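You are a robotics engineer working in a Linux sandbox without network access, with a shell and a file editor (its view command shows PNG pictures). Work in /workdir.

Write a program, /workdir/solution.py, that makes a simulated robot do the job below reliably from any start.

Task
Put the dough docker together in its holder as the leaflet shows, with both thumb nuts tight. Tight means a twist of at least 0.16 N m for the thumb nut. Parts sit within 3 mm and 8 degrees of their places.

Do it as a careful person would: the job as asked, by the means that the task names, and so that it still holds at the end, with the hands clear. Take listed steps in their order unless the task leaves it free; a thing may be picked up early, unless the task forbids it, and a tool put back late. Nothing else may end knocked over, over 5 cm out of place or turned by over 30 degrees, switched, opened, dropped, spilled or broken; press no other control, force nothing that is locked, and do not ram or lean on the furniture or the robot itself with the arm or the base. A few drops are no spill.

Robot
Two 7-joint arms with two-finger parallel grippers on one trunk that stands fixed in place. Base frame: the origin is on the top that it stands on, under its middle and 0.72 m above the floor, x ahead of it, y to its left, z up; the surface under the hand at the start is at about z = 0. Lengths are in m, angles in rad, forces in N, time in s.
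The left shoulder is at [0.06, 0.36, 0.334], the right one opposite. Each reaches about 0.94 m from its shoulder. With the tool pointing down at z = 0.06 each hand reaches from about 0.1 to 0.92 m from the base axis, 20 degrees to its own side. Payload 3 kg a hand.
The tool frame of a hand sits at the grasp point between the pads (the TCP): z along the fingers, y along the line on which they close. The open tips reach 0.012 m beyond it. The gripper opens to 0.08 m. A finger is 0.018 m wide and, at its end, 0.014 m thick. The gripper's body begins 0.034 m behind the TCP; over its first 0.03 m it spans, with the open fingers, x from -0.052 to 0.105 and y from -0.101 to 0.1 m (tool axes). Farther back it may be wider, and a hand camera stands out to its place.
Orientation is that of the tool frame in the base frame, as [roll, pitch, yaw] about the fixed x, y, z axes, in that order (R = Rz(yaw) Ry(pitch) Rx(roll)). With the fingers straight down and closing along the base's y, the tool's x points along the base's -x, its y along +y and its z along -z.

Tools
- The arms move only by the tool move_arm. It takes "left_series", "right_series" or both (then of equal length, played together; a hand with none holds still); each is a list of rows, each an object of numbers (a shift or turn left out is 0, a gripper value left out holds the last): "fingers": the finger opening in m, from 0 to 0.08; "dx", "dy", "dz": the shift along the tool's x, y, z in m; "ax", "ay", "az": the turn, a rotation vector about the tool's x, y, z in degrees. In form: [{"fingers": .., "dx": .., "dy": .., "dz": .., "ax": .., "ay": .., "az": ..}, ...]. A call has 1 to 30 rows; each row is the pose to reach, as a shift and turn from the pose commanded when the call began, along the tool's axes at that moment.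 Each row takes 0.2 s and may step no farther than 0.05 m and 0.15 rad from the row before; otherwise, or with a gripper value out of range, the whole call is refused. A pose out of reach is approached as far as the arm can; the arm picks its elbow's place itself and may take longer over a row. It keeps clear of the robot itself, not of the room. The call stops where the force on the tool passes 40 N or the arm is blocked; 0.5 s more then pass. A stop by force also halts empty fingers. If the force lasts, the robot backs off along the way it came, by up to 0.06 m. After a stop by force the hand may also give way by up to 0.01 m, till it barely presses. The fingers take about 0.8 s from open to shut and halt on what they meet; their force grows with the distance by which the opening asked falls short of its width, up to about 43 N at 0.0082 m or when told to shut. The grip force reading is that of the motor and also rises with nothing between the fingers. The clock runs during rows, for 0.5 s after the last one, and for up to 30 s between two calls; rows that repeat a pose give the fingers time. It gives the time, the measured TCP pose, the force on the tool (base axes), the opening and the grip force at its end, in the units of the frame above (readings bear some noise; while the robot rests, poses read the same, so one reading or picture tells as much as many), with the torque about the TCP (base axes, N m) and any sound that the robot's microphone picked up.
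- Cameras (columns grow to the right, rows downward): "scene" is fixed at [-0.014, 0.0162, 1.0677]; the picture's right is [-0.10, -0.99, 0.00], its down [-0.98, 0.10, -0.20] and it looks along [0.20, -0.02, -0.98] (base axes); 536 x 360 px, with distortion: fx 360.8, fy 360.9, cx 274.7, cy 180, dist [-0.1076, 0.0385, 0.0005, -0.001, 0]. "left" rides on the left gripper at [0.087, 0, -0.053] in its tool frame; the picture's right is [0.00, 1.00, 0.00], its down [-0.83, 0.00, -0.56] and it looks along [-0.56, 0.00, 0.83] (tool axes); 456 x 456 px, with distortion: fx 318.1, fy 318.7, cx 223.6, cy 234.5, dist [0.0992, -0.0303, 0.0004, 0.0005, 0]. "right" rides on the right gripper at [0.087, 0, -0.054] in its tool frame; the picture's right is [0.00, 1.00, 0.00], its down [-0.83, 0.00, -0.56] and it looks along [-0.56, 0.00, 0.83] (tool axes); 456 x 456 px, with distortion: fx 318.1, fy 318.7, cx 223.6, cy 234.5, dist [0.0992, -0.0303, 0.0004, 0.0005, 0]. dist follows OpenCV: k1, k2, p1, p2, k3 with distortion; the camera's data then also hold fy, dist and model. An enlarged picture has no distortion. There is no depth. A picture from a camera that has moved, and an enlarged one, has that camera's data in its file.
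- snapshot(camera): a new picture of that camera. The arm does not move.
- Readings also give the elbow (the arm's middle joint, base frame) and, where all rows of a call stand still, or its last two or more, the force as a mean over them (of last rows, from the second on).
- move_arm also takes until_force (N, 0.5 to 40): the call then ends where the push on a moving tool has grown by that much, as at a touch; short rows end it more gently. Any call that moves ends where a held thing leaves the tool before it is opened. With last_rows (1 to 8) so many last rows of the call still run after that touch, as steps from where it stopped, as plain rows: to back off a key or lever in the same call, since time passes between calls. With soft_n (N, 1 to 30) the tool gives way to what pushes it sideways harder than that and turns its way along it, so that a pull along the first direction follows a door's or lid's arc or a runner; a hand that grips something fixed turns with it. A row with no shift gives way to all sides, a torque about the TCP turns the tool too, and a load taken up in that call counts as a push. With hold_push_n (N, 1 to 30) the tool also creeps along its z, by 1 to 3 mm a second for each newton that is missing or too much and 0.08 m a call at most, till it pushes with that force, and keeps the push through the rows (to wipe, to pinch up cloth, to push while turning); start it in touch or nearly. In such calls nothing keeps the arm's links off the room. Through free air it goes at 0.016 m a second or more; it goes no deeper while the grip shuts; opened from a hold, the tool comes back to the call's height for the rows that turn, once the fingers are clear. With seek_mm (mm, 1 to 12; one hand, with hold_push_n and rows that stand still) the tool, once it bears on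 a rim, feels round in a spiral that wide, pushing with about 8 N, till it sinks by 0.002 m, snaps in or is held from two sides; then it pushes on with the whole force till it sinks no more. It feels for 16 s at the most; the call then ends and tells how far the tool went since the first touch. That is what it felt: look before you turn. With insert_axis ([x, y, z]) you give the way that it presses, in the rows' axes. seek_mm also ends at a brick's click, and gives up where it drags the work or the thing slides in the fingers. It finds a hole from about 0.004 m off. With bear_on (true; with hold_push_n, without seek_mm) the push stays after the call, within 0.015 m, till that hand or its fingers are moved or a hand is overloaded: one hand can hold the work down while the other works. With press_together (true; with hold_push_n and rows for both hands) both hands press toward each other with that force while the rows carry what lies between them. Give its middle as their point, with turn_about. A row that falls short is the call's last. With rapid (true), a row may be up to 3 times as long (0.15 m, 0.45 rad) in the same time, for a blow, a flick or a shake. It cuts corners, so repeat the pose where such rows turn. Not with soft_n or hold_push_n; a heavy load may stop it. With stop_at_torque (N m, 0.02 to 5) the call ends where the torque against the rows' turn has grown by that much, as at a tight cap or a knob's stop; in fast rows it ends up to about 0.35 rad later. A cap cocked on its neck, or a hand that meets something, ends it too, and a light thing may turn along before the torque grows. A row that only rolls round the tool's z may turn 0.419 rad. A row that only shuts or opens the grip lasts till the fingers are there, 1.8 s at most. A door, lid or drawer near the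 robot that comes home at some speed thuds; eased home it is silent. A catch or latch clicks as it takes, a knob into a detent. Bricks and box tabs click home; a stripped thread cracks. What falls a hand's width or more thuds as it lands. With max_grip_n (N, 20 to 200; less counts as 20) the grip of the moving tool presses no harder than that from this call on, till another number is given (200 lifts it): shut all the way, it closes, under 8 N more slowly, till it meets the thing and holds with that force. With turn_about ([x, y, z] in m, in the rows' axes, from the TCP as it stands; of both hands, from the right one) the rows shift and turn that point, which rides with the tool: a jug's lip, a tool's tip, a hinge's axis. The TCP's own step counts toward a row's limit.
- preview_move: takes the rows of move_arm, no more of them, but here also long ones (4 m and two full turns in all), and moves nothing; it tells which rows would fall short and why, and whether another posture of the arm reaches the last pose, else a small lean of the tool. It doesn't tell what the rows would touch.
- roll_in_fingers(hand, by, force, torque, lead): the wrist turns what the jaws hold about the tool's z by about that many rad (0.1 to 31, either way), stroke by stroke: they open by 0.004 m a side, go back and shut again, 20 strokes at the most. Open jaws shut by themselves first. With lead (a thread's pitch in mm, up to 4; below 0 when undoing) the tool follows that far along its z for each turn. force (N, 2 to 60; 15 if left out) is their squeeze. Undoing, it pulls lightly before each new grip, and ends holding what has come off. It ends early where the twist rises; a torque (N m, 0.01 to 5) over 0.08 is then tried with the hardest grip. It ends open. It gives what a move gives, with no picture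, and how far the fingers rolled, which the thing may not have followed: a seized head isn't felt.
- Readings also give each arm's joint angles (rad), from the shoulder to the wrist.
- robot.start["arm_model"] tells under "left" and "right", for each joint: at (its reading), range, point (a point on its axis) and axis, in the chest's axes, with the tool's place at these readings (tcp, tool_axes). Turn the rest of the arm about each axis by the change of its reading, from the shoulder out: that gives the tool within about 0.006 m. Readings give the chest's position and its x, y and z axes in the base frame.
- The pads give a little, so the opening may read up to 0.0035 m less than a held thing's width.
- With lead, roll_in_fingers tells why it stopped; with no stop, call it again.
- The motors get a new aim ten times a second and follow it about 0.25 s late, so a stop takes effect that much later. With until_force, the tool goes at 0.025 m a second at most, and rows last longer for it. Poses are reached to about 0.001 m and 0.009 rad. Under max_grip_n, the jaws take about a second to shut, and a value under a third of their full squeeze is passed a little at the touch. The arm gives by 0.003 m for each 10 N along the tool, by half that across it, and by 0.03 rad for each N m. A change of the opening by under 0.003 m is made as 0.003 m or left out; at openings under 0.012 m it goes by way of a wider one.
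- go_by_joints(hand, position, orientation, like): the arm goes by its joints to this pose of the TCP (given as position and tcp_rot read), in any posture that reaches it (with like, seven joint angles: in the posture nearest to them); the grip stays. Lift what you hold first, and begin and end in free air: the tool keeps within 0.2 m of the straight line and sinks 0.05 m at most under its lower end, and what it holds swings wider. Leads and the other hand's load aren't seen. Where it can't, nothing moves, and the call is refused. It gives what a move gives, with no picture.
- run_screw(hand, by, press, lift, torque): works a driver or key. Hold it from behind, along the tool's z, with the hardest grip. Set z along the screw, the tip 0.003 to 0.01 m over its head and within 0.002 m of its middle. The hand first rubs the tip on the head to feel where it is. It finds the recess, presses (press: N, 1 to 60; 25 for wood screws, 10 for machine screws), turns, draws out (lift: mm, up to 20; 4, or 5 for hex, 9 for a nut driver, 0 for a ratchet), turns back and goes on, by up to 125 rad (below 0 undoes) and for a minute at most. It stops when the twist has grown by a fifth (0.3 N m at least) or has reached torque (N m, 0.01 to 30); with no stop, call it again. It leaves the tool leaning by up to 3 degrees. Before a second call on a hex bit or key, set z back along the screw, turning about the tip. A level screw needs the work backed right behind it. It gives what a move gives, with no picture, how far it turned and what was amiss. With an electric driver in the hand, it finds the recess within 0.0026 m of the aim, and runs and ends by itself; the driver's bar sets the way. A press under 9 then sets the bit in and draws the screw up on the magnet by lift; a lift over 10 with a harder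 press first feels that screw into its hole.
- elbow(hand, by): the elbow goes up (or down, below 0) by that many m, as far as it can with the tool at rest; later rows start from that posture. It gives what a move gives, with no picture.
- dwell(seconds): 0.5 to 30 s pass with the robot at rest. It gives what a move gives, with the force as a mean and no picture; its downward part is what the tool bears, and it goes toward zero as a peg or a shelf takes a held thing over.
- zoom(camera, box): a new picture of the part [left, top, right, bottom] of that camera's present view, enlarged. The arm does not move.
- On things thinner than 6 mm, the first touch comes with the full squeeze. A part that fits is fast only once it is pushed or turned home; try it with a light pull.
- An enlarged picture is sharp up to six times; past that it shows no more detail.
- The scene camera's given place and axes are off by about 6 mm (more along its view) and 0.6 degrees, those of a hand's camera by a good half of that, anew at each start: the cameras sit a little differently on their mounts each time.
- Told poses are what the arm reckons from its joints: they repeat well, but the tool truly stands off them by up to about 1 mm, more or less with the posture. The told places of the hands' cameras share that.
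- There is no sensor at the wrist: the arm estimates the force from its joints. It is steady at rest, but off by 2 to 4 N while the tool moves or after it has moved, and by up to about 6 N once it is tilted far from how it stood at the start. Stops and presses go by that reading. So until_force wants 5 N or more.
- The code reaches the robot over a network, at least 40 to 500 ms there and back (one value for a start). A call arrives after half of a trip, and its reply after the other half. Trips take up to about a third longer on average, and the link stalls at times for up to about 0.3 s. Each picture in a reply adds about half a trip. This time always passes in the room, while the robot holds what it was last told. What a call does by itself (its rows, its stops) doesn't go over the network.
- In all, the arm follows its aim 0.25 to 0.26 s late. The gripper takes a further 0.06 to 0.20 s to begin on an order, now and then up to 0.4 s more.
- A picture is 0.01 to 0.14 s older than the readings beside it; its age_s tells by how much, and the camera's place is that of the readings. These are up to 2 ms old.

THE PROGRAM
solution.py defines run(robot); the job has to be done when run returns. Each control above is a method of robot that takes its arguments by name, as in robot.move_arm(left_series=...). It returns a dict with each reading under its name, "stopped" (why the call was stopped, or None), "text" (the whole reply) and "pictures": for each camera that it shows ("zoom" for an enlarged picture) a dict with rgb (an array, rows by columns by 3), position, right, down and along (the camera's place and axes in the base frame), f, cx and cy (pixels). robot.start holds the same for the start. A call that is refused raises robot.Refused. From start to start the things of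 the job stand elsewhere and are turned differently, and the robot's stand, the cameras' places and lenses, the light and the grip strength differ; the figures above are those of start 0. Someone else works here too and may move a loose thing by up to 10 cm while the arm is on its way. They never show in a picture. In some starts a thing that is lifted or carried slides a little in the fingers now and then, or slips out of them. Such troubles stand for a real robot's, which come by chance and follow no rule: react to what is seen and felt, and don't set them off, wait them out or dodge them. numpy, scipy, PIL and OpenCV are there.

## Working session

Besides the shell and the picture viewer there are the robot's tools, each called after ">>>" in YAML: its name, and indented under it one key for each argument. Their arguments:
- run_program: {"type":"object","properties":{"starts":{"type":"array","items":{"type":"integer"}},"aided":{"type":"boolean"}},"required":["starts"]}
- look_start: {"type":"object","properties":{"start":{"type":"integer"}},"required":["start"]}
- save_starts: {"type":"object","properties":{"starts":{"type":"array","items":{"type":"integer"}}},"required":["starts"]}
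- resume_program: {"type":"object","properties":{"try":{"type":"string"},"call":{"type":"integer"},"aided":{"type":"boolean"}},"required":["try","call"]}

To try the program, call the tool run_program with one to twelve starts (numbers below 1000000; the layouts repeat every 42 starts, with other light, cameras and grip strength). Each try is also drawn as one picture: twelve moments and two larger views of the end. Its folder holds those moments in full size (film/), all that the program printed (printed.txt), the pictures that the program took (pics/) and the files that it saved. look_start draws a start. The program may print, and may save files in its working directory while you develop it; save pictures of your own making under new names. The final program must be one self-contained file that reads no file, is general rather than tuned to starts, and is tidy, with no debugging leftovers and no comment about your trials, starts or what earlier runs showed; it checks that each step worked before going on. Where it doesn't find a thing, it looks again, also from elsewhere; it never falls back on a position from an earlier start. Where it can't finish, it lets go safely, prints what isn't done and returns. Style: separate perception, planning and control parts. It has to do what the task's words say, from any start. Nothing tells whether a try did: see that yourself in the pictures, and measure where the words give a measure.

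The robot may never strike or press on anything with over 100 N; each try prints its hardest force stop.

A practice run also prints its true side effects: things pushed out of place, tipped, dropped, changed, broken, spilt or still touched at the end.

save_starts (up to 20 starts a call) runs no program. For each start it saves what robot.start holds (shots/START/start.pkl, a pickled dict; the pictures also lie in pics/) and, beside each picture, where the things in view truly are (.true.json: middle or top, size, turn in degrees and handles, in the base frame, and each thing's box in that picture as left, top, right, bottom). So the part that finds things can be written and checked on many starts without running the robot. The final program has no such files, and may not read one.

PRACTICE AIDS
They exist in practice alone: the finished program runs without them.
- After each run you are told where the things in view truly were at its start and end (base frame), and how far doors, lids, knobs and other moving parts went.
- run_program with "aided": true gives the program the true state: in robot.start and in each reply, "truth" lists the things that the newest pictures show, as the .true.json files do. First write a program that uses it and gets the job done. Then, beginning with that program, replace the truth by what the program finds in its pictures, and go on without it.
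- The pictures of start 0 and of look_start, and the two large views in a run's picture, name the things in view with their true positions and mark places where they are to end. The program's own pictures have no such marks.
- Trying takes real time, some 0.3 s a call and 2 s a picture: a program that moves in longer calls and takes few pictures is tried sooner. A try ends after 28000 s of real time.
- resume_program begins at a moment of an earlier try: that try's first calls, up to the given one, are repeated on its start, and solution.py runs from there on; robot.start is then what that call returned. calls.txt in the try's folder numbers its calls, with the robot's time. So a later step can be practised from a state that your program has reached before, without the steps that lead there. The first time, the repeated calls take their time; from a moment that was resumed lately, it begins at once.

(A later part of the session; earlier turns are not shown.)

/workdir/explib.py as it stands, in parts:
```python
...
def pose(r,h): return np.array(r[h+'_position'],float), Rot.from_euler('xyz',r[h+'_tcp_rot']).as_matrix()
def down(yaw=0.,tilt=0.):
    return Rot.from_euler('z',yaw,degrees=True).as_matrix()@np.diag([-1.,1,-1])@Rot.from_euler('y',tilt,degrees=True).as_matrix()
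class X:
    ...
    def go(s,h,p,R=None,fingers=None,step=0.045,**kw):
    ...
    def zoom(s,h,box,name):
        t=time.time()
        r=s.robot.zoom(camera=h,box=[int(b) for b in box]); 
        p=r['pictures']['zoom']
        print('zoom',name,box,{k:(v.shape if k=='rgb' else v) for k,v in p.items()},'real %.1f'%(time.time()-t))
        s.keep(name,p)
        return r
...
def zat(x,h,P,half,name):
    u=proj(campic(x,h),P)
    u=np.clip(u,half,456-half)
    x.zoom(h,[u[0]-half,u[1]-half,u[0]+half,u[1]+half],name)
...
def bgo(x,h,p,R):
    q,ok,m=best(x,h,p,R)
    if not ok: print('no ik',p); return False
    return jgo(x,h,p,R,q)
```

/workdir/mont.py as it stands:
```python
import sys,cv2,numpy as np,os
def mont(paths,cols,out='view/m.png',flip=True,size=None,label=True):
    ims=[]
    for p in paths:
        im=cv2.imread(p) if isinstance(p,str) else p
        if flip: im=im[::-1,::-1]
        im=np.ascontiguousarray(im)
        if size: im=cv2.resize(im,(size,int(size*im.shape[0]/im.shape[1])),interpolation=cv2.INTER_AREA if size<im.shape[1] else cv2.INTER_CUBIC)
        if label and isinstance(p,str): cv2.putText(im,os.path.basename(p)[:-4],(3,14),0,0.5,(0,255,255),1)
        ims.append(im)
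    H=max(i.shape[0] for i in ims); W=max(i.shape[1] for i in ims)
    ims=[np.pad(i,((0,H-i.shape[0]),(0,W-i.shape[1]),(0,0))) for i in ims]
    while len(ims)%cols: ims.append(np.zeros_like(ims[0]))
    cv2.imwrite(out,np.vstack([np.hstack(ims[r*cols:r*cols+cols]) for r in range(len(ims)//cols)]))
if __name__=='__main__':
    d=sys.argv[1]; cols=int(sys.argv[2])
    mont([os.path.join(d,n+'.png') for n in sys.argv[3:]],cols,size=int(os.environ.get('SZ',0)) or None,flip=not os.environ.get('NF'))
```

View /workdir/view/m2.png

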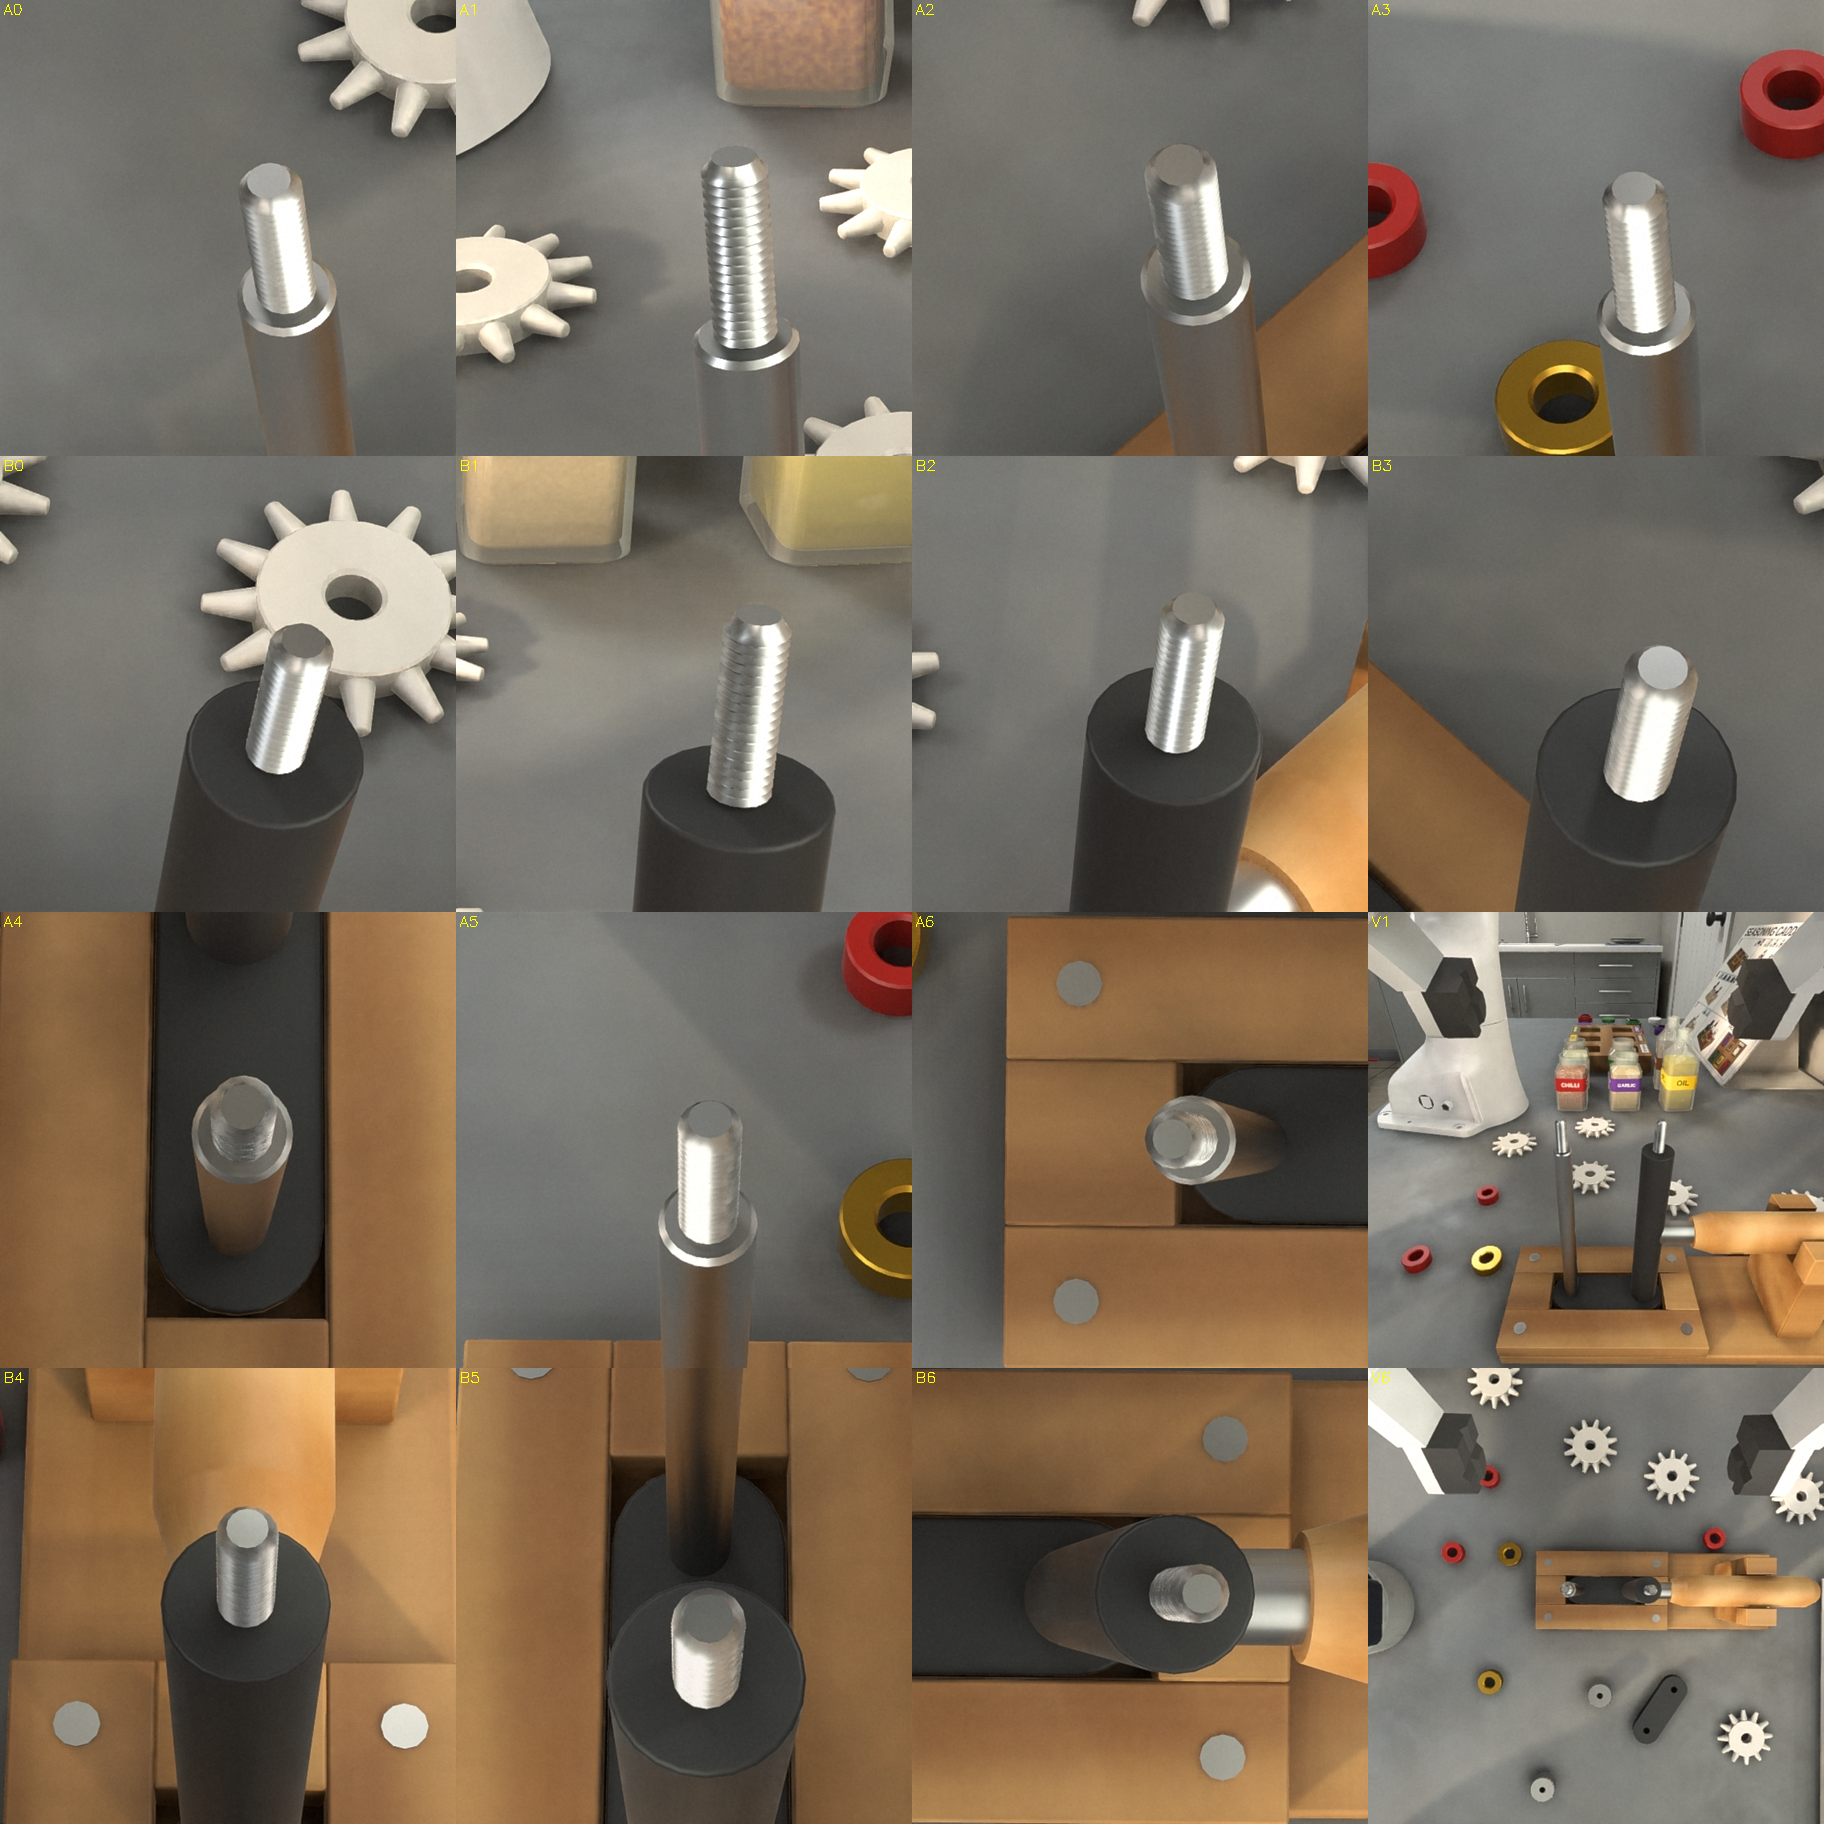

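View /workdir/view/m.png

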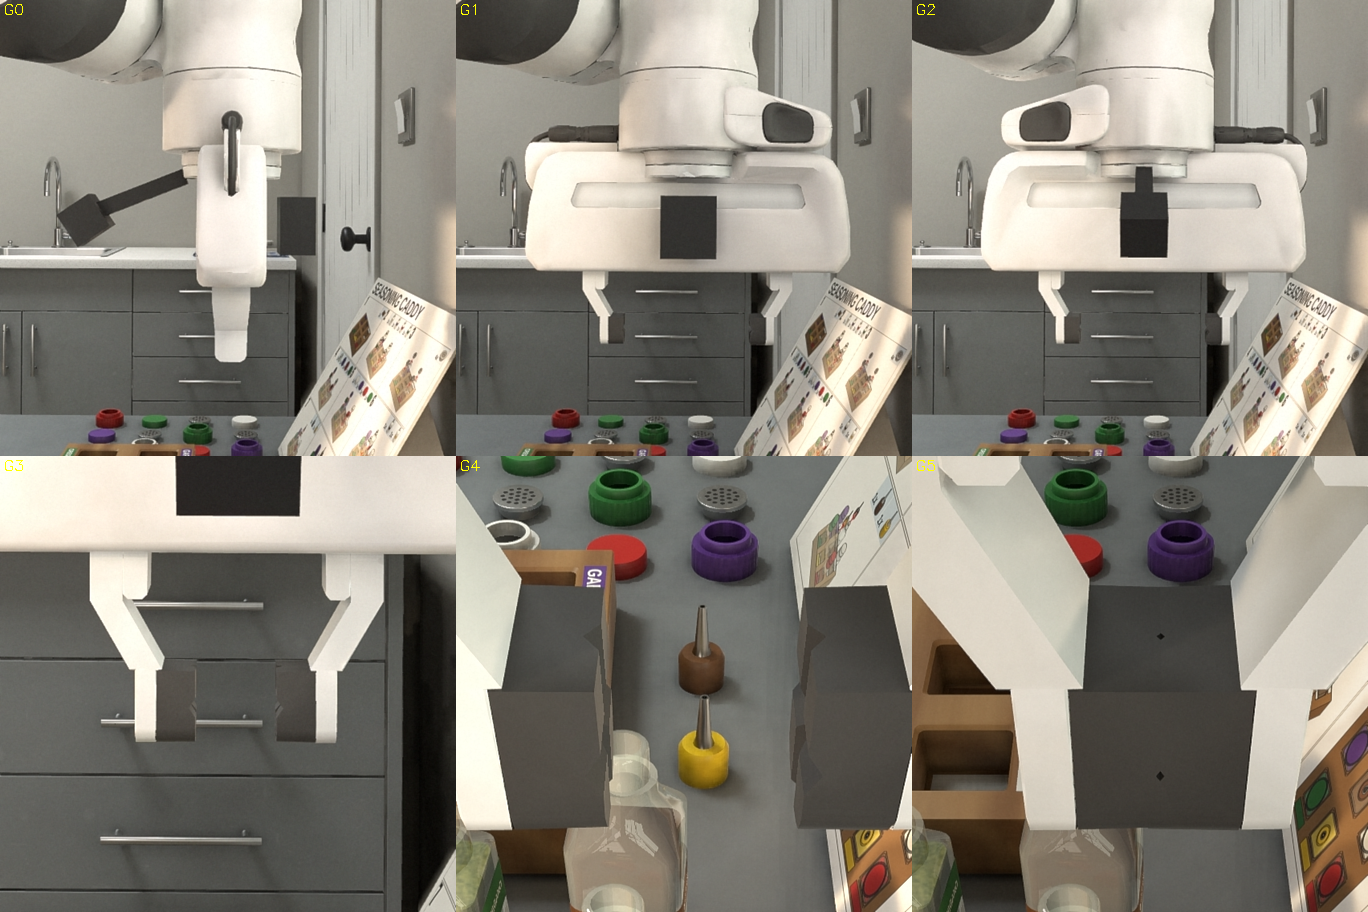

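```bash
cd /workdir && cat > tri.py <<'E'
import pickle,numpy as np
from scipy.optimize import least_squares
from scipy.spatial.transform import Rotation as Rot
d='runs/007_start0/'
def L(n): return pickle.load(open(d+n+'.pkl','rb'))['pic']
obs={'A':[(269,181),(278,157),(269,163),(266,189),(243,195),(253,207),(259,225)],'B':[(301,184),(302,159),(282,153),(294,211),(248,160),(252,251),(292,224)]}
def cam(p,c):
    R=np.array([p['right'],p['down'],p['along']]).T
    U,_,V=np.linalg.svd(R); R=U@V
    return p['position']+R@c[:3],R@Rot.from_rotvec(c[3:]).as_matrix()
def pr(p,c,P):
    t,R=cam(p,c); q=R.T@(P-t)
    return np.array([455-(p['cx']+p['f']*q[0]/q[2]),455-(p['cy']+p['f']*q[1]/q[2])]),q[2]/p['f']
pics={k:[L(k+str(i)) for i in range(7)] for k in 'AB'}
def res(x):
    r=[]
    for j,k in enumerate('AB'):
        for i in range(7):
            u,s=pr(pics[k][i],x[:6],x[6+3*j:9+3*j]); r+=list((u-obs[k][i])*s*1000)
    return np.r_[r,x[:3]/0.003*0.2,x[3:6]/0.006*0.2]
s=least_squares(res,np.r_[np.zeros(6),0.228,0.02,0.163,0.278,0.02,0.163])
print(np.round(s.x[:3]*1000,2),np.round(np.degrees(s.x[3:6]),2),np.round(s.x[6:],4)); print(np.round(s.fun[:28].reshape(-1,2),2).T)
C=s.x[:6]
def onz(n,u,z):
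    p=L(n); t,R=cam(p,C); r=R@[(455-u[0]-p['cx'])/p['f'],(455-u[1]-p['cy'])/p['f'],1]
    return t+r*(z-t[2])/r[2]
def ony(n,u,y):
    p=L(n); t,R=cam(p,C); r=R@[(455-u[0]-p['cx'])/p['f'],(455-u[1]-p['cy'])/p['f'],1]
    return t+r*(y-t[1])/r[1]
if __name__=='__main__':
  y=s.x[7]
  for n,u in [('A1',(255,157)),('A1',(300,157)),('A1',(245,178)),('A1',(313,178)),('A1',(239,348)),('A1',(344,348)),('B1',(186,336)),('B1',(379,345)),('V1',(205,387)),('V1',(277,390)),('V1',(295,318)),('V1',(330,303)),('V1',(330,338))]:
    print(n,u,np.round(ony(n,u,y),4))
  for n,u,z in [('V6',(168,184),.02),('V6',(168,260),.02),('V6',(299,184),.02),('V6',(299,260),.02),('V6',(408,186),.01),('V6',(408,261),.01),('V6',(452,222),.082),('V6',(378,190),.09),('V6',(408,255),.09),('V6',(45,235),.05),('V6',(10,235),.1),('A6',(167,71),.02),('A6',(164,389),.02),('B6',(313,70),.02),('B6',(310,389),.02)]:
    print(n,u,np.round(onz(n,u,z),4))
E
python3 tri.py
```

```text
[ 2.18  0.39 -1.92] [ 0.1   0.01 -0.  ] [0.2304 0.0206 0.1634 0.2818 0.0202 0.1633]
[[-0.04 -0.15 -0.07  0.01 -0.02  0.01  0.27  0.19  0.05  0.03  0.04 -0.12
   0.03 -0.23]
 [ 0.03  0.03  0.04 -0.09 -0.06 -0.02  0.05  0.11  0.06 -0.17  0.04  0.05
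  -0.14  0.07]]
A1 (255, 157) [0.2286 0.0206 0.1634]
A1 (300, 157) [0.2325 0.0206 0.1634]
A1 (245, 178) [0.2275 0.0206 0.1613]
A1 (313, 178) [0.2335 0.0206 0.1613]
A1 (239, 348) [0.2257 0.0206 0.1432]
A1 (344, 348) [0.2354 0.0206 0.1431]
B1 (186, 336) [0.2729 0.0206 0.1445]
B1 (379, 345) [0.2909 0.0206 0.1434]
V1 (205, 387) [0.2307 0.0206 0.0106]
V1 (277, 390) [0.2847 0.0206 0.0064]
V1 (295, 318) [0.2908 0.0206 0.0833]
V1 (330, 303) [0.3109 0.0206 0.0962]
V1 (330, 338) [0.3158 0.0206 0.0643]
V6 (168, 184) [0.1863 0.0577 0.02  ]
V6 (168, 260) [ 0.1865 -0.0199  0.02  ]
V6 (299, 184) [0.32   0.0581 0.02  ]
V6 (299, 260) [ 0.3202 -0.0195  0.02  ]
V6 (408, 186) [0.4365 0.0575 0.01  ]
V6 (408, 261) [ 0.4367 -0.0213  0.01  ]
V6 (452, 222) [0.4348 0.0198 0.082 ]
V6 (378, 190) [0.3696 0.0456 0.09  ]
V6 (408, 255) [ 0.394  -0.0069  0.09  ]
V6 (45, 235) [0.0777 0.0065 0.05  ]
V6 (10, 235) [0.0786 0.0087 0.1   ]
A6 (167, 71) [0.1984 0.0481 0.02  ]
A6 (164, 389) [ 0.1981 -0.008   0.02  ]
B6 (313, 70) [0.3086 0.0476 0.02  ]
B6 (310, 389) [ 0.3082 -0.0086  0.02  ]
```

```bash
cd /workdir && cat >> explib.py <<'E'
def brief(r): return ' | '.join(l for l in r['text'].split('\n') if not l.startswith(('left_','chest')) and 'elbow' not in l)
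def grip(x,h,w,**kw):
    x.r=x.robot.move_arm(**{h+'_series':[dict(fingers=w)]},**kw)
    print('grip',w,x.r[h+'_grip_width'],x.r[h+'_grip_force'],x.r['time_s'],[l for l in x.r['text'].split('\n') if not l.startswith(('left','chest','right','time'))])
def truth(x,name,near):
    r=x.robot.snapshot(camera='scene')
    T=[t for t in r['truth'] if t['name']==name] if isinstance(r['truth'],list) else [t for t in r['truth']['things'] if t['name']==name]
    T.sort(key=lambda t:np.linalg.norm(np.array(t['centre'])-near))
    print('truth',T[:1])
E
cat explib.py > solution.py; cat >> solution.py <<'E'
def run(robot):
    x=X(robot); h='right'
    A=np.array([0.2304,0.0206,0.1634]); B=np.array([0.2818,0.0202,0.1633])
    bgo(x,'left',[0.45,0.35,0.35],down(0,0))
    def pick(P,yaw,w,z,name):
        R=down(yaw,0)
        bgo(x,h,[P[0],P[1],0.22],R)
        x.go(h,[P[0],P[1],0.05],R,fingers=w)
        x.go(h,[P[0],P[1],z],R,until_force=8)
        zat(x,h,[P[0],P[1],0.008],60 if name[0] in 'cn' else 130,name+'0')
        grip(x,h,0.0,max_grip_n=20)
        zat(x,h,[P[0],P[1],0.008],60 if name[0] in 'cn' else 130,name+'1')
        x.go(h,[P[0],P[1],0.22],R)
    def ring(name,w):
        R=down(90,0)
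        bgo(x,h,A+[0,0,0.05],R)
        x.go(h,A+[0,0,0.045],R)
        x.zoom(h,[120,230,330,440],name+'2')
        x.go(h,A+[0,0,0.02],R)
        x.go(h,A+[0,0,-0.024],R,until_force=8); print(brief(x.r))
        x.zoom(h,[120,240,330,450],name+'3')
        grip(x,h,w)
        x.zoom(h,[0,0,456,456],name+'4')
        x.go(h,A+[0,0,0.06],R)
    pick([0.134,-0.079],90,0.05,0.0135,'collar'); ring('collar',0.04); truth(x,'brass collar',A)
    pick([0.407,-0.135],64-75,0.08,0.0135,'wheel'); ring('wheel',0.075); truth(x,'pin wheel',A)
    pick([0.315,-0.106],147-90,0.05,0.0135,'plate')
    M=(A+B)/2; R=down(0,0)
    bgo(x,h,M+[0,0,0.05],R)
    x.go(h,M+[0,0,0.045],R)
    x.zoom(h,[0,0,456,456],'plate2')
    x.go(h,M+[0,0,0.02],R)
    x.go(h,M+[0,0,-0.008],R,until_force=8); print(brief(x.r))
    x.zoom(h,[0,0,456,456],'plate3')
    grip(x,h,0.04)
    x.go(h,M+[0,0,0.06],R)
    truth(x,'side plate',M)
    pick([0.251,-0.089],60,0.05,0.017,'nut')
    R=down(90,0)
    bgo(x,h,A+[0,0,0.05],R)
    x.go(h,A+[0,0,0.045],R)
    x.zoom(h,[120,230,330,440],'nut2')
    x.go(h,A+[0,0,0.022],R)
    x.go(h,A+[0,0,0.005],R,until_force=6); print(brief(x.r))
    truth(x,'thumb nut',A)
E
```

```text
(no output)
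```

>>> run_program:
  starts: [0]
  aided: true

```text
start 0: the program ran to its end; ended at 88 s after 64 calls; force stops 0; side effects: docker nut is still touched; picture: runs/008_start0/film.png
truly, at the start (base frame, m): brass collar middle [0.154, 0.058, 0.005], turned 38.0 degrees; pin wheel middle [0.239, 0.174, 0.005], turned 106.0 degrees; red spacer middle [0.131, 0.14, 0.005], turned -85.0 degrees; pin wheel middle [0.136, 0.244, 0.005], turned 179.0 degrees; red spacer middle [0.372, 0.076, 0.005], turned 97.0 degrees; pin wheel middle [0.326, 0.142, 0.005], turned -2.0 degrees; red spacer middle [0.409, -0.275, 0.005], turned 20.0 degrees; pin wheel middle [0.407, -0.135, 0.005], turned 64.0 degrees; red spacer middle [0.094, 0.059, 0.005], turned 17.0 degrees; pin wheel middle [0.463, 0.122, 0.005], turned -86.0 degrees; red spacer middle [0.227, -0.338, 0.005], turned -142.0 degrees; pin wheel middle [0.243, 0.29, 0.005], turned 68.0 degrees; brass collar middle [0.134, -0.079, 0.005], turned 123.0 degrees; side plate middle [0.315, -0.106, 0.005], turned 147.0 degrees; thumb nut middle [0.193, -0.187, 0.008], turned -100.0 degrees; thumb nut middle [0.251, -0.089, 0.008], turned -168.0 degrees
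truly, at the end (base frame, m): brass collar middle [0.154, 0.058, 0.005], turned 38.0 degrees; pin wheel middle [0.239, 0.174, 0.005], turned 106.0 degrees; red spacer middle [0.131, 0.14, 0.005], turned -85.0 degrees; pin wheel middle [0.136, 0.244, 0.005], turned 179.0 degrees; red spacer middle [0.372, 0.076, 0.005], turned 97.0 degrees; pin wheel middle [0.326, 0.142, 0.005], turned -2.0 degrees; red spacer middle [0.409, -0.275, 0.005], turned 20.0 degrees; pin wheel middle [0.231, 0.02, 0.026], turned 172.0 degrees; red spacer middle [0.094, 0.059, 0.005], turned 17.0 degrees; pin wheel middle [0.463, 0.122, 0.005], turned -86.0 degrees; pin wheel middle [0.243, 0.29, 0.005], turned 68.0 degrees; brass collar middle [0.134, -0.079, 0.005], turned 123.0 degrees; side plate middle [0.256, 0.021, 0.148], turned 90.0 degrees; thumb nut middle [0.231, 0.021, 0.167], turned -136.0 degrees; docker frame middle [0.324, 0.02, 0.086], turned -90.0 degrees; oil cruet middle [0.375, 0.37, 0.063], turned -85.0 degrees
 16.5 78.3 []
zoom nut1 [np.float64(163.04320068829267), np.float64(290.24114927199975), np.float64(283.0432006882927), np.float64(410.24114927199975)] {'position': array([ 0.2074, -0.1635,  0.0709]), 'right': array([-8.662e-01,  4.996e-01, -5.000e-04]), 'down': array([0.4124, 0.7158, 0.5635]), 'along': array([ 0.2819,  0.4879, -0.8262]), 'f': 1216.4, 'cx': 230.3, 'cy': -203.5, 'age_s': 0.088, 'rgb': (456, 456, 3)} real 1.0
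go right [ 0.251 -0.089  0.22 ] err [-0.2 -0.5  0.2] [ 0.16 -0.07 -0.03] stop None t 80.5 F [-0.8, 0.0, 1.2] w 0.0248 q [0.014, -0.864, 1.035, 2.827, 0.857, 1.047, -0.723] real 3.4 []
jgo right [0.2304 0.0206 0.2134] err [-0.1  0.3  0.3] [-0.11 -0.21  0.1 ] stop None t 83.8 q [1.395, -0.206, -0.251, 2.637, -0.086, 0.705, -0.358] like [ 1.44 -0.21 -0.3   2.64 -0.09  0.71 -0.35] real 5.1
go right [0.2304 0.0206 0.2084] err [-0.2 -0.6 -0.6] [ 0.    0.26 -0.01] stop None t 84.7 F [-1.6, 0.9, -0.7] w 0.0248 q [1.396, -0.195, -0.255, 2.644, -0.07, 0.689, -0.372] real 1.2 []
zoom nut2 [120, 230, 330, 440] {'position': array([ 0.2309, -0.0659,  0.2624]), 'right': array([-1.    , -0.0014,  0.0058]), 'down': array([0.0021, 0.8282, 0.5603]), 'along': array([-0.0056,  0.5603, -0.8282]), 'f': 697.9, 'cx': 225.0, 'cy': 15.4, 'age_s': 0.07, 'rgb': (456, 456, 3)} real 1.0
go right [0.2304 0.0206 0.1854] err [-0.3  0.4  0. ] [ 0.11 -0.09  0.1 ] stop None t 85.8 F [0.0, 0.4, -1.2] w 0.0248 q [1.395, -0.138, -0.253, 2.66, -0.061, 0.614, -0.377] real 1.7 []
go right [0.2304 0.0206 0.1684] err [0.3 0.6 7.1] [ 0.23 -0.09  0.1 ] stop stopped in row 1 (right hand): the force on the tool changed by as much as was asked; the commanded pose now lies on the row's line, as far along as the tool got t 87.3 F [-1.0, -0.5, 1.8] w 0.0248 q [1.393, -0.11, -0.251, 2.665, -0.051, 0.581, -0.387] real 3.5 []
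time_s: 87.3 | right_position: [0.2307, 0.0212, 0.1755] | right_tcp_rot: [-3.14, 0.004, -1.569] | right_wrist_force: [-1.0, -0.5, 1.8] | right_moment: [-0.01, 0.13, 0.4] | right_grip_width: 0.0248 | right_grip_force: 16.7 | right_joint angles: [1.393, -0.11, -0.251, 2.665, -0.051, 0.581, -0.387] | right joints allow a turn about the tool's z of: [2.443, -3.316] | stopped in row 1 (right hand): the force on the tool changed by as much as was asked; the commanded pose now lies on the row's line, as far along as the tool got
truth [{'name': 'thumb nut', 'centre': [0.231, 0.021, 0.167], 'size': [0.026, 0.026, 0.016], 'yaw': -136.0, 'tilt': 0, 'foot_top_z': [0.159, 0.175]}]
```

```bash
cd /workdir && grep -v '^zoom' runs/008_start0/printed.txt | sed 's/ q \[.*//' | cut -c1-330 | tail -n +2| head -48; SZ=380 python3 mont.py runs/008_start0 4 collar0 collar1 collar2 collar3 wheel0 wheel1 wheel2 wheel3 wheel4 plate1 plate2 plate3 nut0 nut1 nut2
```

```text
jgo right [ 0.134 -0.079  0.22 ] err [-0.4 -0.1  0.2] [-0.   -0.09 -0.18] stop None t 4.8
go right [ 0.134 -0.079  0.05 ] err [0.3 0.4 7.2] [-0.    0.02  0.16] stop None t 6.9 F [-1.3, -0.1, 0.3] w 0.05
go right [ 0.134  -0.079   0.0135] err [ 0.2  0.3 43.8] [0.11 0.09 0.16] stop None t 7.8 F [-1.4, -0.2, 0.2] w 0.05
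grip 0.0 0.0 0.6 11.2 []
go right [ 0.134 -0.079  0.22 ] err [-0.5 -0.2  0. ] [0.17 0.03 0.16] stop None t 13.3 F [-1.2, -0.3, 0.3] w 0.0
jgo right [0.2304 0.0206 0.2134] err [-0.1  0.2  0.2] [-0.17  0.09 -0.18] stop None t 16.2
go right [0.2304 0.0206 0.2084] err [ 0.3  0.4 -0.6] [0.29 0.02 0.33] stop None t 17.1 F [-0.2, -0.1, 1.4] w 0.0
go right [0.2304 0.0206 0.1834] err [ 0.1 -0.5  0. ] [-0.17  0.09 -0.18] stop None t 18.4 F [1.3, 1.1, 0.8] w 0.0
go right [0.2304 0.0206 0.1394] err [ 0.  -0.1 35.8] [-0.06  0.09 -0.18] stop stopped in row 1 (right hand): the force on the tool changed by as much as was asked; the commanded pose now lies on the row's line, as far along as the tool got t 20.0 F [-1.8, -0.2, 2.2] w 0.0
time_s: 20.0 | right_position: [0.2304, 0.0205, 0.1752] | right_tcp_rot: [3.14, -0.001, -1.574] | right_wrist_force: [-1.8, -0.2, 2.2] | right_moment: [0.02, -0.29, 0.14] | right_grip_width: 0.0 | right_grip_force: 1.4 | right_joint angles: [1.398, -0.11, -0.255, 2.662, -0.049, 0.588, -0.382] | right joints allow a turn about th
grip 0.04 0.04 0.0 21.6 []
go right [0.2304 0.0206 0.2234] err [-0.1 -0.9 -0.1] [0.11 0.03 0.22] stop None t 23.0 F [0.5, -1.4, 0.5] w 0.04
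truth [{'name': 'brass collar', 'centre': [0.154, 0.058, 0.005], 'size': [0.025, 0.025, 0.009], 'yaw': 38.0, 'tilt': 0, 'foot_top_z': [0.0, 0.009]}]
jgo right [ 0.407 -0.135  0.22 ] err [ 0.3 -0.1 -0.3] [ 0.06 -0.19  0.02] stop None t 26.0
go right [ 0.407 -0.135  0.05 ] err [-0.9  0.8  0.4] [-0.07  0.13 -0.03] stop None t 27.5 F [-1.0, -0.1, 0.4] w 0.0799
go right [ 0.407  -0.135   0.0135] err [-0.4 -1.  -0.1] [-0.09  0.02 -0.03] stop None t 29.6 F [-1.2, 0.7, 0.3] w 0.0799
grip 0.0 0.0562 20.3 32.3 []
go right [ 0.407 -0.135  0.22 ] err [ 0.5 -0.6 -0.2] [-0.09  0.02 -0.03] stop None t 34.2 F [0.8, 0.1, 0.8] w 0.0562
jgo right [0.2304 0.0206 0.2134] err [-0.2 -0.2 -0.1] [-0.29 -0.09 -0.07] stop None t 37.0
go right [0.2304 0.0206 0.2084] err [ 0.5 -0.2 -0.3] [ 0.29 -0.09 -0.18] stop None t 37.9 F [0.5, 0.5, -0.7] w 0.0562
go right [0.2304 0.0206 0.1834] err [-0.6 -0.3  0.2] [-0.17  0.43  0.33] stop None t 39.1 F [1.4, -0.9, 0.0] w 0.0562
go right [0.2304 0.0206 0.1394] err [-2.7  1.7 12.1] [ 0.23 -0.03 -0.01] stop stopped in row 1 (right hand): the held thing left the tool; the commanded pose is now the measured one t 41.5 F [-5.0, 1.2, 3.7] w 0.0462
time_s: 41.5 | right_position: [0.2277, 0.0223, 0.1515] | right_tcp_rot: [-3.141, 0.004, -1.571] | right_wrist_force: [-5.0, 1.2, 3.7] | right_moment: [-0.16, 0.04, 0.35] | right_grip_width: 0.0462 | right_grip_force: 8.6 | right_joint angles: [1.381, -0.042, -0.227, 2.672, -0.016, 0.508, -0.403] | right joints allow a turn abou
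grip 0.075 0.0737 0.2 43.4 ['heard: thud']
go right [0.2304 0.0206 0.2234] err [ 4.6 -1.4 -3.1] [-0.11  0.32 -0.3 ] stop None t 44.9 F [1.1, -0.9, -0.6] w 0.0745
truth [{'name': 'pin wheel', 'centre': [0.231, 0.019, 0.026], 'size': [0.058, 0.058, 0.009], 'yaw': 172.0, 'tilt': 0, 'foot_top_z': [0.021, 0.03]}]
jgo right [ 0.315 -0.106  0.22 ] err [-0.3 -0.4  0.1] [0.11 0.17 0.33] stop None t 48.8
go right [ 0.315 -0.106  0.05 ] err [0.7 0.4 0. ] [-0.21 -0.11 -0.41] stop None t 50.6 F [-1.1, -0.5, 1.2] w 0.0497
go right [ 0.315  -0.106   0.0135] err [0.1 0.  0.2] [ 0.09 -0.17 -0.01] stop None t 52.8 F [-0.1, -0.1, 0.2] w 0.0497
grip 0.0 0.0254 20.8 55.3 []
go right [ 0.315 -0.106  0.22 ] err [ 0.7 -0.4 -0.8] [-0.14  0.2  -0.13] stop None t 57.7 F [0.8, 1.1, -0.9] w 0.0254
jgo right [0.2561 0.0204 0.2134] err [ 0.2 -0.1 -0. ] [-0.09 -0.11  0.02] stop None t 61.4
go right [0.2561 0.0204 0.2084] err [ 0.2  0.  -0. ] [-0.09 -0.11  0.02] stop None t 62.2 F [-0.7, -1.5, 0.3] w 0.0251
go right [0.2561 0.0204 0.1833] err [-0.5 -0.4  0.6] [ 0.09  0.4  -0.15] stop None t 63.4 F [-0.5, 0.2, 1.1] w 0.0251
go right [0.2561 0.0204 0.1553] err [-0.4  0.6  3.7] [-0.03 -0.11  0.02] stop stopped in row 1 (right hand): the force on the tool changed by as much as was asked; the commanded pose now lies on the row's line, as far along as the tool got t 65.5 F [-0.9, 0.1, 0.7] w 0.0251
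time_s: 65.5 | right_position: [0.2557, 0.021, 0.159] | right_tcp_rot: [-3.141, 0.002, 3.142] | right_wrist_force: [-0.9, 0.1, 0.7] | right_moment: [-0.17, -0.31, 0.28] | right_grip_width: 0.0251 | right_grip_force: 19.3 | right_joint angles: [1.223, -0.035, -0.127, 2.634, -0.01, 0.541, 1.105] | right joints allow a turn about t
grip 0.04 0.0402 0.1 67.1 []
go right [0.2561 0.0204 0.2234] err [ 0.8 -0.7 -0.6] [-0.03 -0.11  0.02] stop None t 68.2 F [-0.4, 0.5, 0.3] w 0.0402
truth [{'name': 'side plate', 'centre': [0.256, 0.021, 0.148], 'size': [0.026, 0.076, 0.009], 'yaw': 90.0, 'tilt': 0, 'foot_top_z': [0.144, 0.153]}]
jgo right [ 0.251 -0.089  0.22 ] err [-0.4  0.2  0. ] [ 0.15  0.15 -0.09] stop None t 72.0
go right [ 0.251 -0.089  0.05 ] err [ 1.1 -0.7  0.1] [-0.36 -0.16  0.02] stop None t 73.5 F [-0.9, 0.2, 0.9] w 0.0502
go right [ 0.251 -0.089  0.017] err [-0.1  0.   0.1] [ 0.1  -0.17 -0.03] stop None t 75.5 F [-0.1, -1.1, 1.0] w 0.0502
grip 0.0 0.0248 16.5 78.3 []
go right [ 0.251 -0.089  0.22 ] err [-0.2 -0.5  0.2] [ 0.16 -0.07 -0.03] stop None t 80.5 F [-0.8, 0.0, 1.2] w 0.0248
jgo right [0.2304 0.0206 0.2134] err [-0.1  0.3  0.3] [-0.11 -0.21  0.1 ] stop None t 83.8
go right [0.2304 0.0206 0.2084] err [-0.2 -0.6 -0.6] [ 0.    0.26 -0.01] stop None t 84.7 F [-1.6, 0.9, -0.7] w 0.0248
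go right [0.2304 0.0206 0.1854] err [-0.3  0.4  0. ] [ 0.11 -0.09  0.1 ] stop None t 85.8 F [0.0, 0.4, -1.2] w 0.0248
go right [0.2304 0.0206 0.1684] err [0.3 0.6 7.1] [ 0.23 -0.09  0.1 ] stop stopped in row 1 (right hand): the force on the tool changed by as much as was asked; the commanded pose now lies on the row's line, as far along as the tool got t 87.3 F [-1.0, -0.5, 1.8] w 0.0248
```

View /workdir/view/m.png

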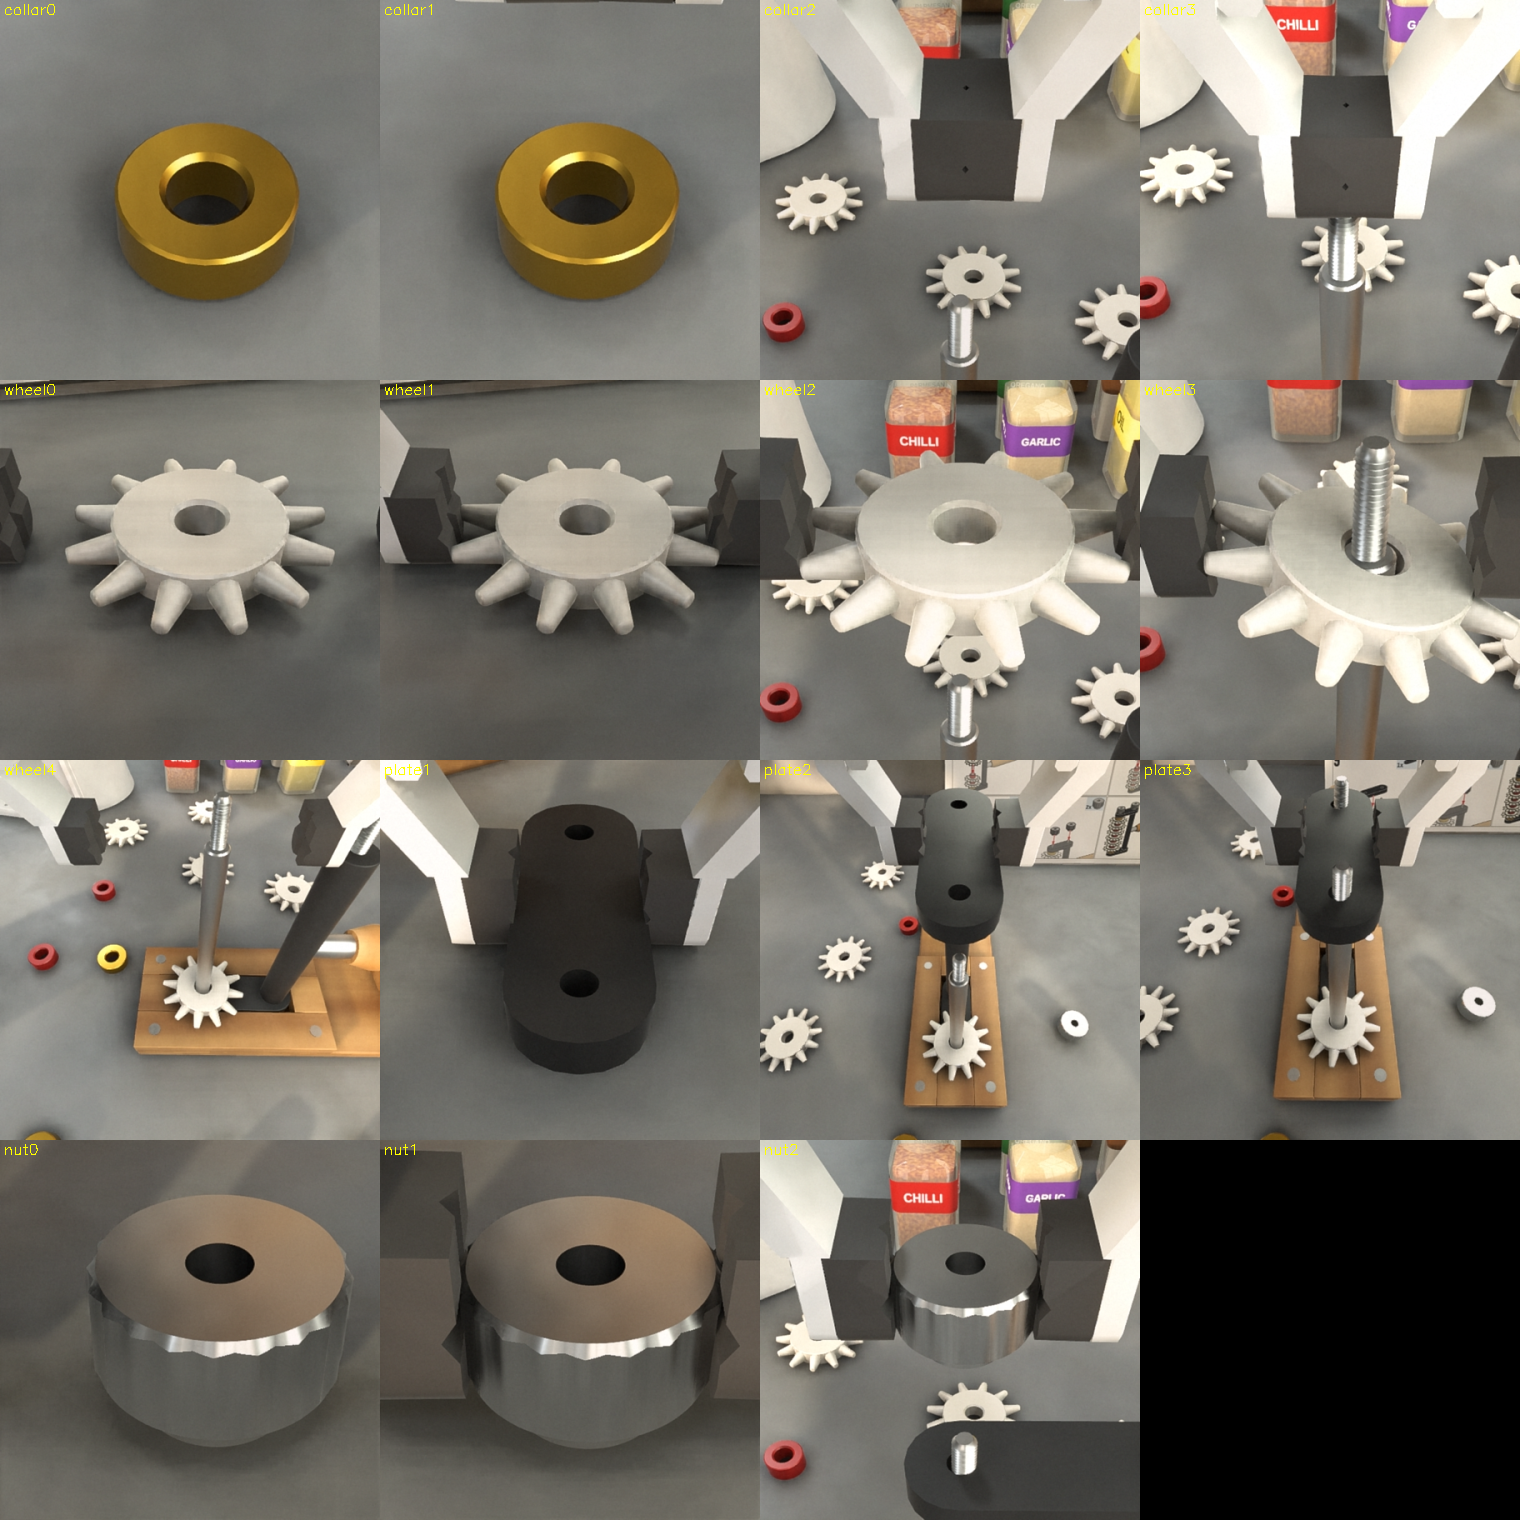

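```bash
cd /workdir && tail -5 runs/008_start0/calls.txt; cat explib.py > solution.py; cat >> solution.py <<'E'
def run(robot):
    x=X(robot); h='right'
    x.r=robot.dwell(seconds=0.5)
    A=np.array([0.2304,0.0206,0.1634])
    for k in range(6):
        t=time.time()
        x.r=robot.roll_in_fingers(hand=h,by=[6,20,20,20,20,5][k],force=15,torque=0.3,lead=1.0)
        print(k,'real',time.time()-t,brief(x.r))
        print([kk for kk in x.r if not kk.startswith(('left_','right_','chest'))])
        truth(x,'thumb nut',A)
        x.zoom(h,[120,240,330,450],'n%d'%k)
    p,R=pose(x.r,h)
    x.go(h,p+[0,0,0.06],R)
E
```

```text
60 84.7 s move_arm
61 84.9 s zoom
62 85.8 s move_arm
63 87.3 s move_arm
64 87.5 s snapshot
```

>>> resume_program:
  try: "runs/008_start0"
  call: 63
  aided: true

```text
start 0: the program ran to its end; ended at 364 s after 20 calls; force stops 0; side effects: none; picture: runs/009_start0/film.png
truly, at the start (base frame, m): brass collar middle [0.154, 0.058, 0.005], turned 38.0 degrees; pin wheel middle [0.239, 0.174, 0.005], turned 106.0 degrees; red spacer middle [0.131, 0.14, 0.005], turned -85.0 degrees; pin wheel middle [0.136, 0.244, 0.005], turned 179.0 degrees; red spacer middle [0.372, 0.076, 0.005], turned 97.0 degrees; pin wheel middle [0.326, 0.142, 0.005], turned -2.0 degrees; red spacer middle [0.409, -0.275, 0.005], turned 20.0 degrees; pin wheel middle [0.407, -0.135, 0.005], turned 64.0 degrees; red spacer middle [0.094, 0.059, 0.005], turned 17.0 degrees; pin wheel middle [0.463, 0.122, 0.005], turned -86.0 degrees; red spacer middle [0.227, -0.338, 0.005], turned -142.0 degrees; pin wheel middle [0.243, 0.29, 0.005], turned 68.0 degrees; brass collar middle [0.134, -0.079, 0.005], turned 123.0 degrees; side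 plate middle [0.315, -0.106, 0.005], turned 147.0 degrees; thumb nut middle [0.193, -0.187, 0.008], turned -100.0 degrees; thumb nut middle [0.251, -0.089, 0.008], turned -168.0 degrees
truly, at the end (base frame, m): brass collar middle [0.154, 0.058, 0.005], turned 38.0 degrees; pin wheel middle [0.239, 0.174, 0.005], turned 106.0 degrees; red spacer middle [0.131, 0.14, 0.005], turned -85.0 degrees; pin wheel middle [0.136, 0.244, 0.005], turned 179.0 degrees; pin wheel middle [0.326, 0.142, 0.005], turned -2.0 degrees; red spacer middle [0.409, -0.275, 0.005], turned 20.0 degrees; pin wheel middle [0.231, 0.02, 0.026], turned 172.0 degrees; red spacer middle [0.094, 0.059, 0.005], turned 17.0 degrees; pin wheel middle [0.463, 0.122, 0.005], turned -86.0 degrees; pin wheel middle [0.243, 0.29, 0.005], turned 68.0 degrees; side plate middle [0.256, 0.02, 0.148], turned 91.0 degrees; thumb nut middle [0.193, -0.187, 0.008], turned -100.0 degrees; thumb nut middle [0.231, 0.019, 0.161], turned -169.0 degrees; docker frame middle [0.324, 0.02, 0.086], turned -90.0 degrees; oil cruet middle [0.375, 0.37, 0.063], turned -85.0 degrees; vinegar cruet middle [0.375, 0.455, 0.063], turned -94.0 degrees
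0.02, 0.161], 'size': [0.026, 0.026, 0.016], 'yaw': -166.0, 'tilt': 0, 'foot_top_z': [0.153, 0.169]}]
zoom n3 [120, 240, 330, 450] {'position': array([0.1623, 0.0747, 0.2211]), 'right': array([ 0.6047,  0.7965, -0.0056]), 'down': array([ 0.6635, -0.4998,  0.5567]), 'along': array([ 0.4405, -0.3403, -0.8308]), 'f': 697.9, 'cx': 225.0, 'cy': -5.4, 'age_s': 0.094, 'rgb': (456, 456, 3)} real 1.1
4 real 55.91243767738342 time_s: 359.8 | right_position: [0.2138, 0.0085, 0.162] | right_tcp_rot: [3.141, -0.035, -2.433] | right_wrist_force: [-0.6, -1.9, 1.1] | right_mean force: [-8.48, -4.54, 2.99] | right_moment: [-0.11, -0.1, 0.11] | right_grip_width: 0.0 | right_grip_force: 28.6 | right_joint angles: [0.607, -0.129, 0.586, 2.702, 0.157, 0.583, 0.347] | fingers rolled: 3.142 | strokes: 2 | stopped: the grip shut on nothing
['stopped', 'text', 'time_s', 'fingers rolled', 'strokes', 'truth', 'pictures']
truth [{'name': 'thumb nut', 'centre': [0.233, 0.028, 0.163], 'size': [0.026, 0.026, 0.016], 'yaw': -170.0, 'tilt': 3, 'foot_top_z': [0.154, 0.172]}]
zoom n4 [120, 240, 330, 450] {'position': array([ 0.1496, -0.0461,  0.2194]), 'right': array([-0.6511,  0.7589, -0.0016]), 'down': array([0.6419, 0.5518, 0.5324]), 'along': array([ 0.405 ,  0.3456, -0.8465]), 'f': 697.9, 'cx': 225.0, 'cy': -5.4, 'age_s': 0.072, 'rgb': (456, 456, 3)} real 1.8
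5 real 4.567885637283325 time_s: 362.6 | right_position: [0.2136, 0.0084, 0.1619] | right_tcp_rot: [-3.142, -0.033, -2.433] | right_wrist_force: [0.0, -1.2, 0.6] | right_mean force: [-0.13, -1.38, 0.64] | right_moment: [-0.11, -0.09, 0.12] | right_grip_width: 0.0 | right_grip_force: 28.5 | right_joint angles: [0.607, -0.129, 0.586, 2.702, 0.157, 0.583, 0.347] | fingers rolled: 0.0 | strokes: 0 | stopped: the jaws are shut, and hold nothing
['stopped', 'text', 'time_s', 'fingers rolled', 'strokes', 'truth', 'pictures']
truth [{'name': 'thumb nut', 'centre': [0.233, 0.027, 0.163], 'size': [0.026, 0.026, 0.016], 'yaw': -170.0, 'tilt': 3, 'foot_top_z': [0.154, 0.172]}]
zoom n5 [120, 240, 330, 450] {'position': array([ 0.1494, -0.0463,  0.2193]), 'right': array([-0.6512,  0.7589, -0.0015]), 'down': array([0.6418, 0.5518, 0.5326]), 'along': array([ 0.405 ,  0.3458, -0.8464]), 'f': 697.9, 'cx': 225.0, 'cy': -5.4, 'age_s': 0.084, 'rgb': (456, 456, 3)} real 1.4
go right [0.2136 0.0084 0.2219] err [ 0.1 -0.4  0.3] [ 0.04 -0.04  0.  ] stop None t 364.2 F [-0.7, -0.5, 0.3] w 0.0 q [0.644, -0.304, 0.545, 2.662, 0.243, 0.784, 0.283] real 1.8 []
```

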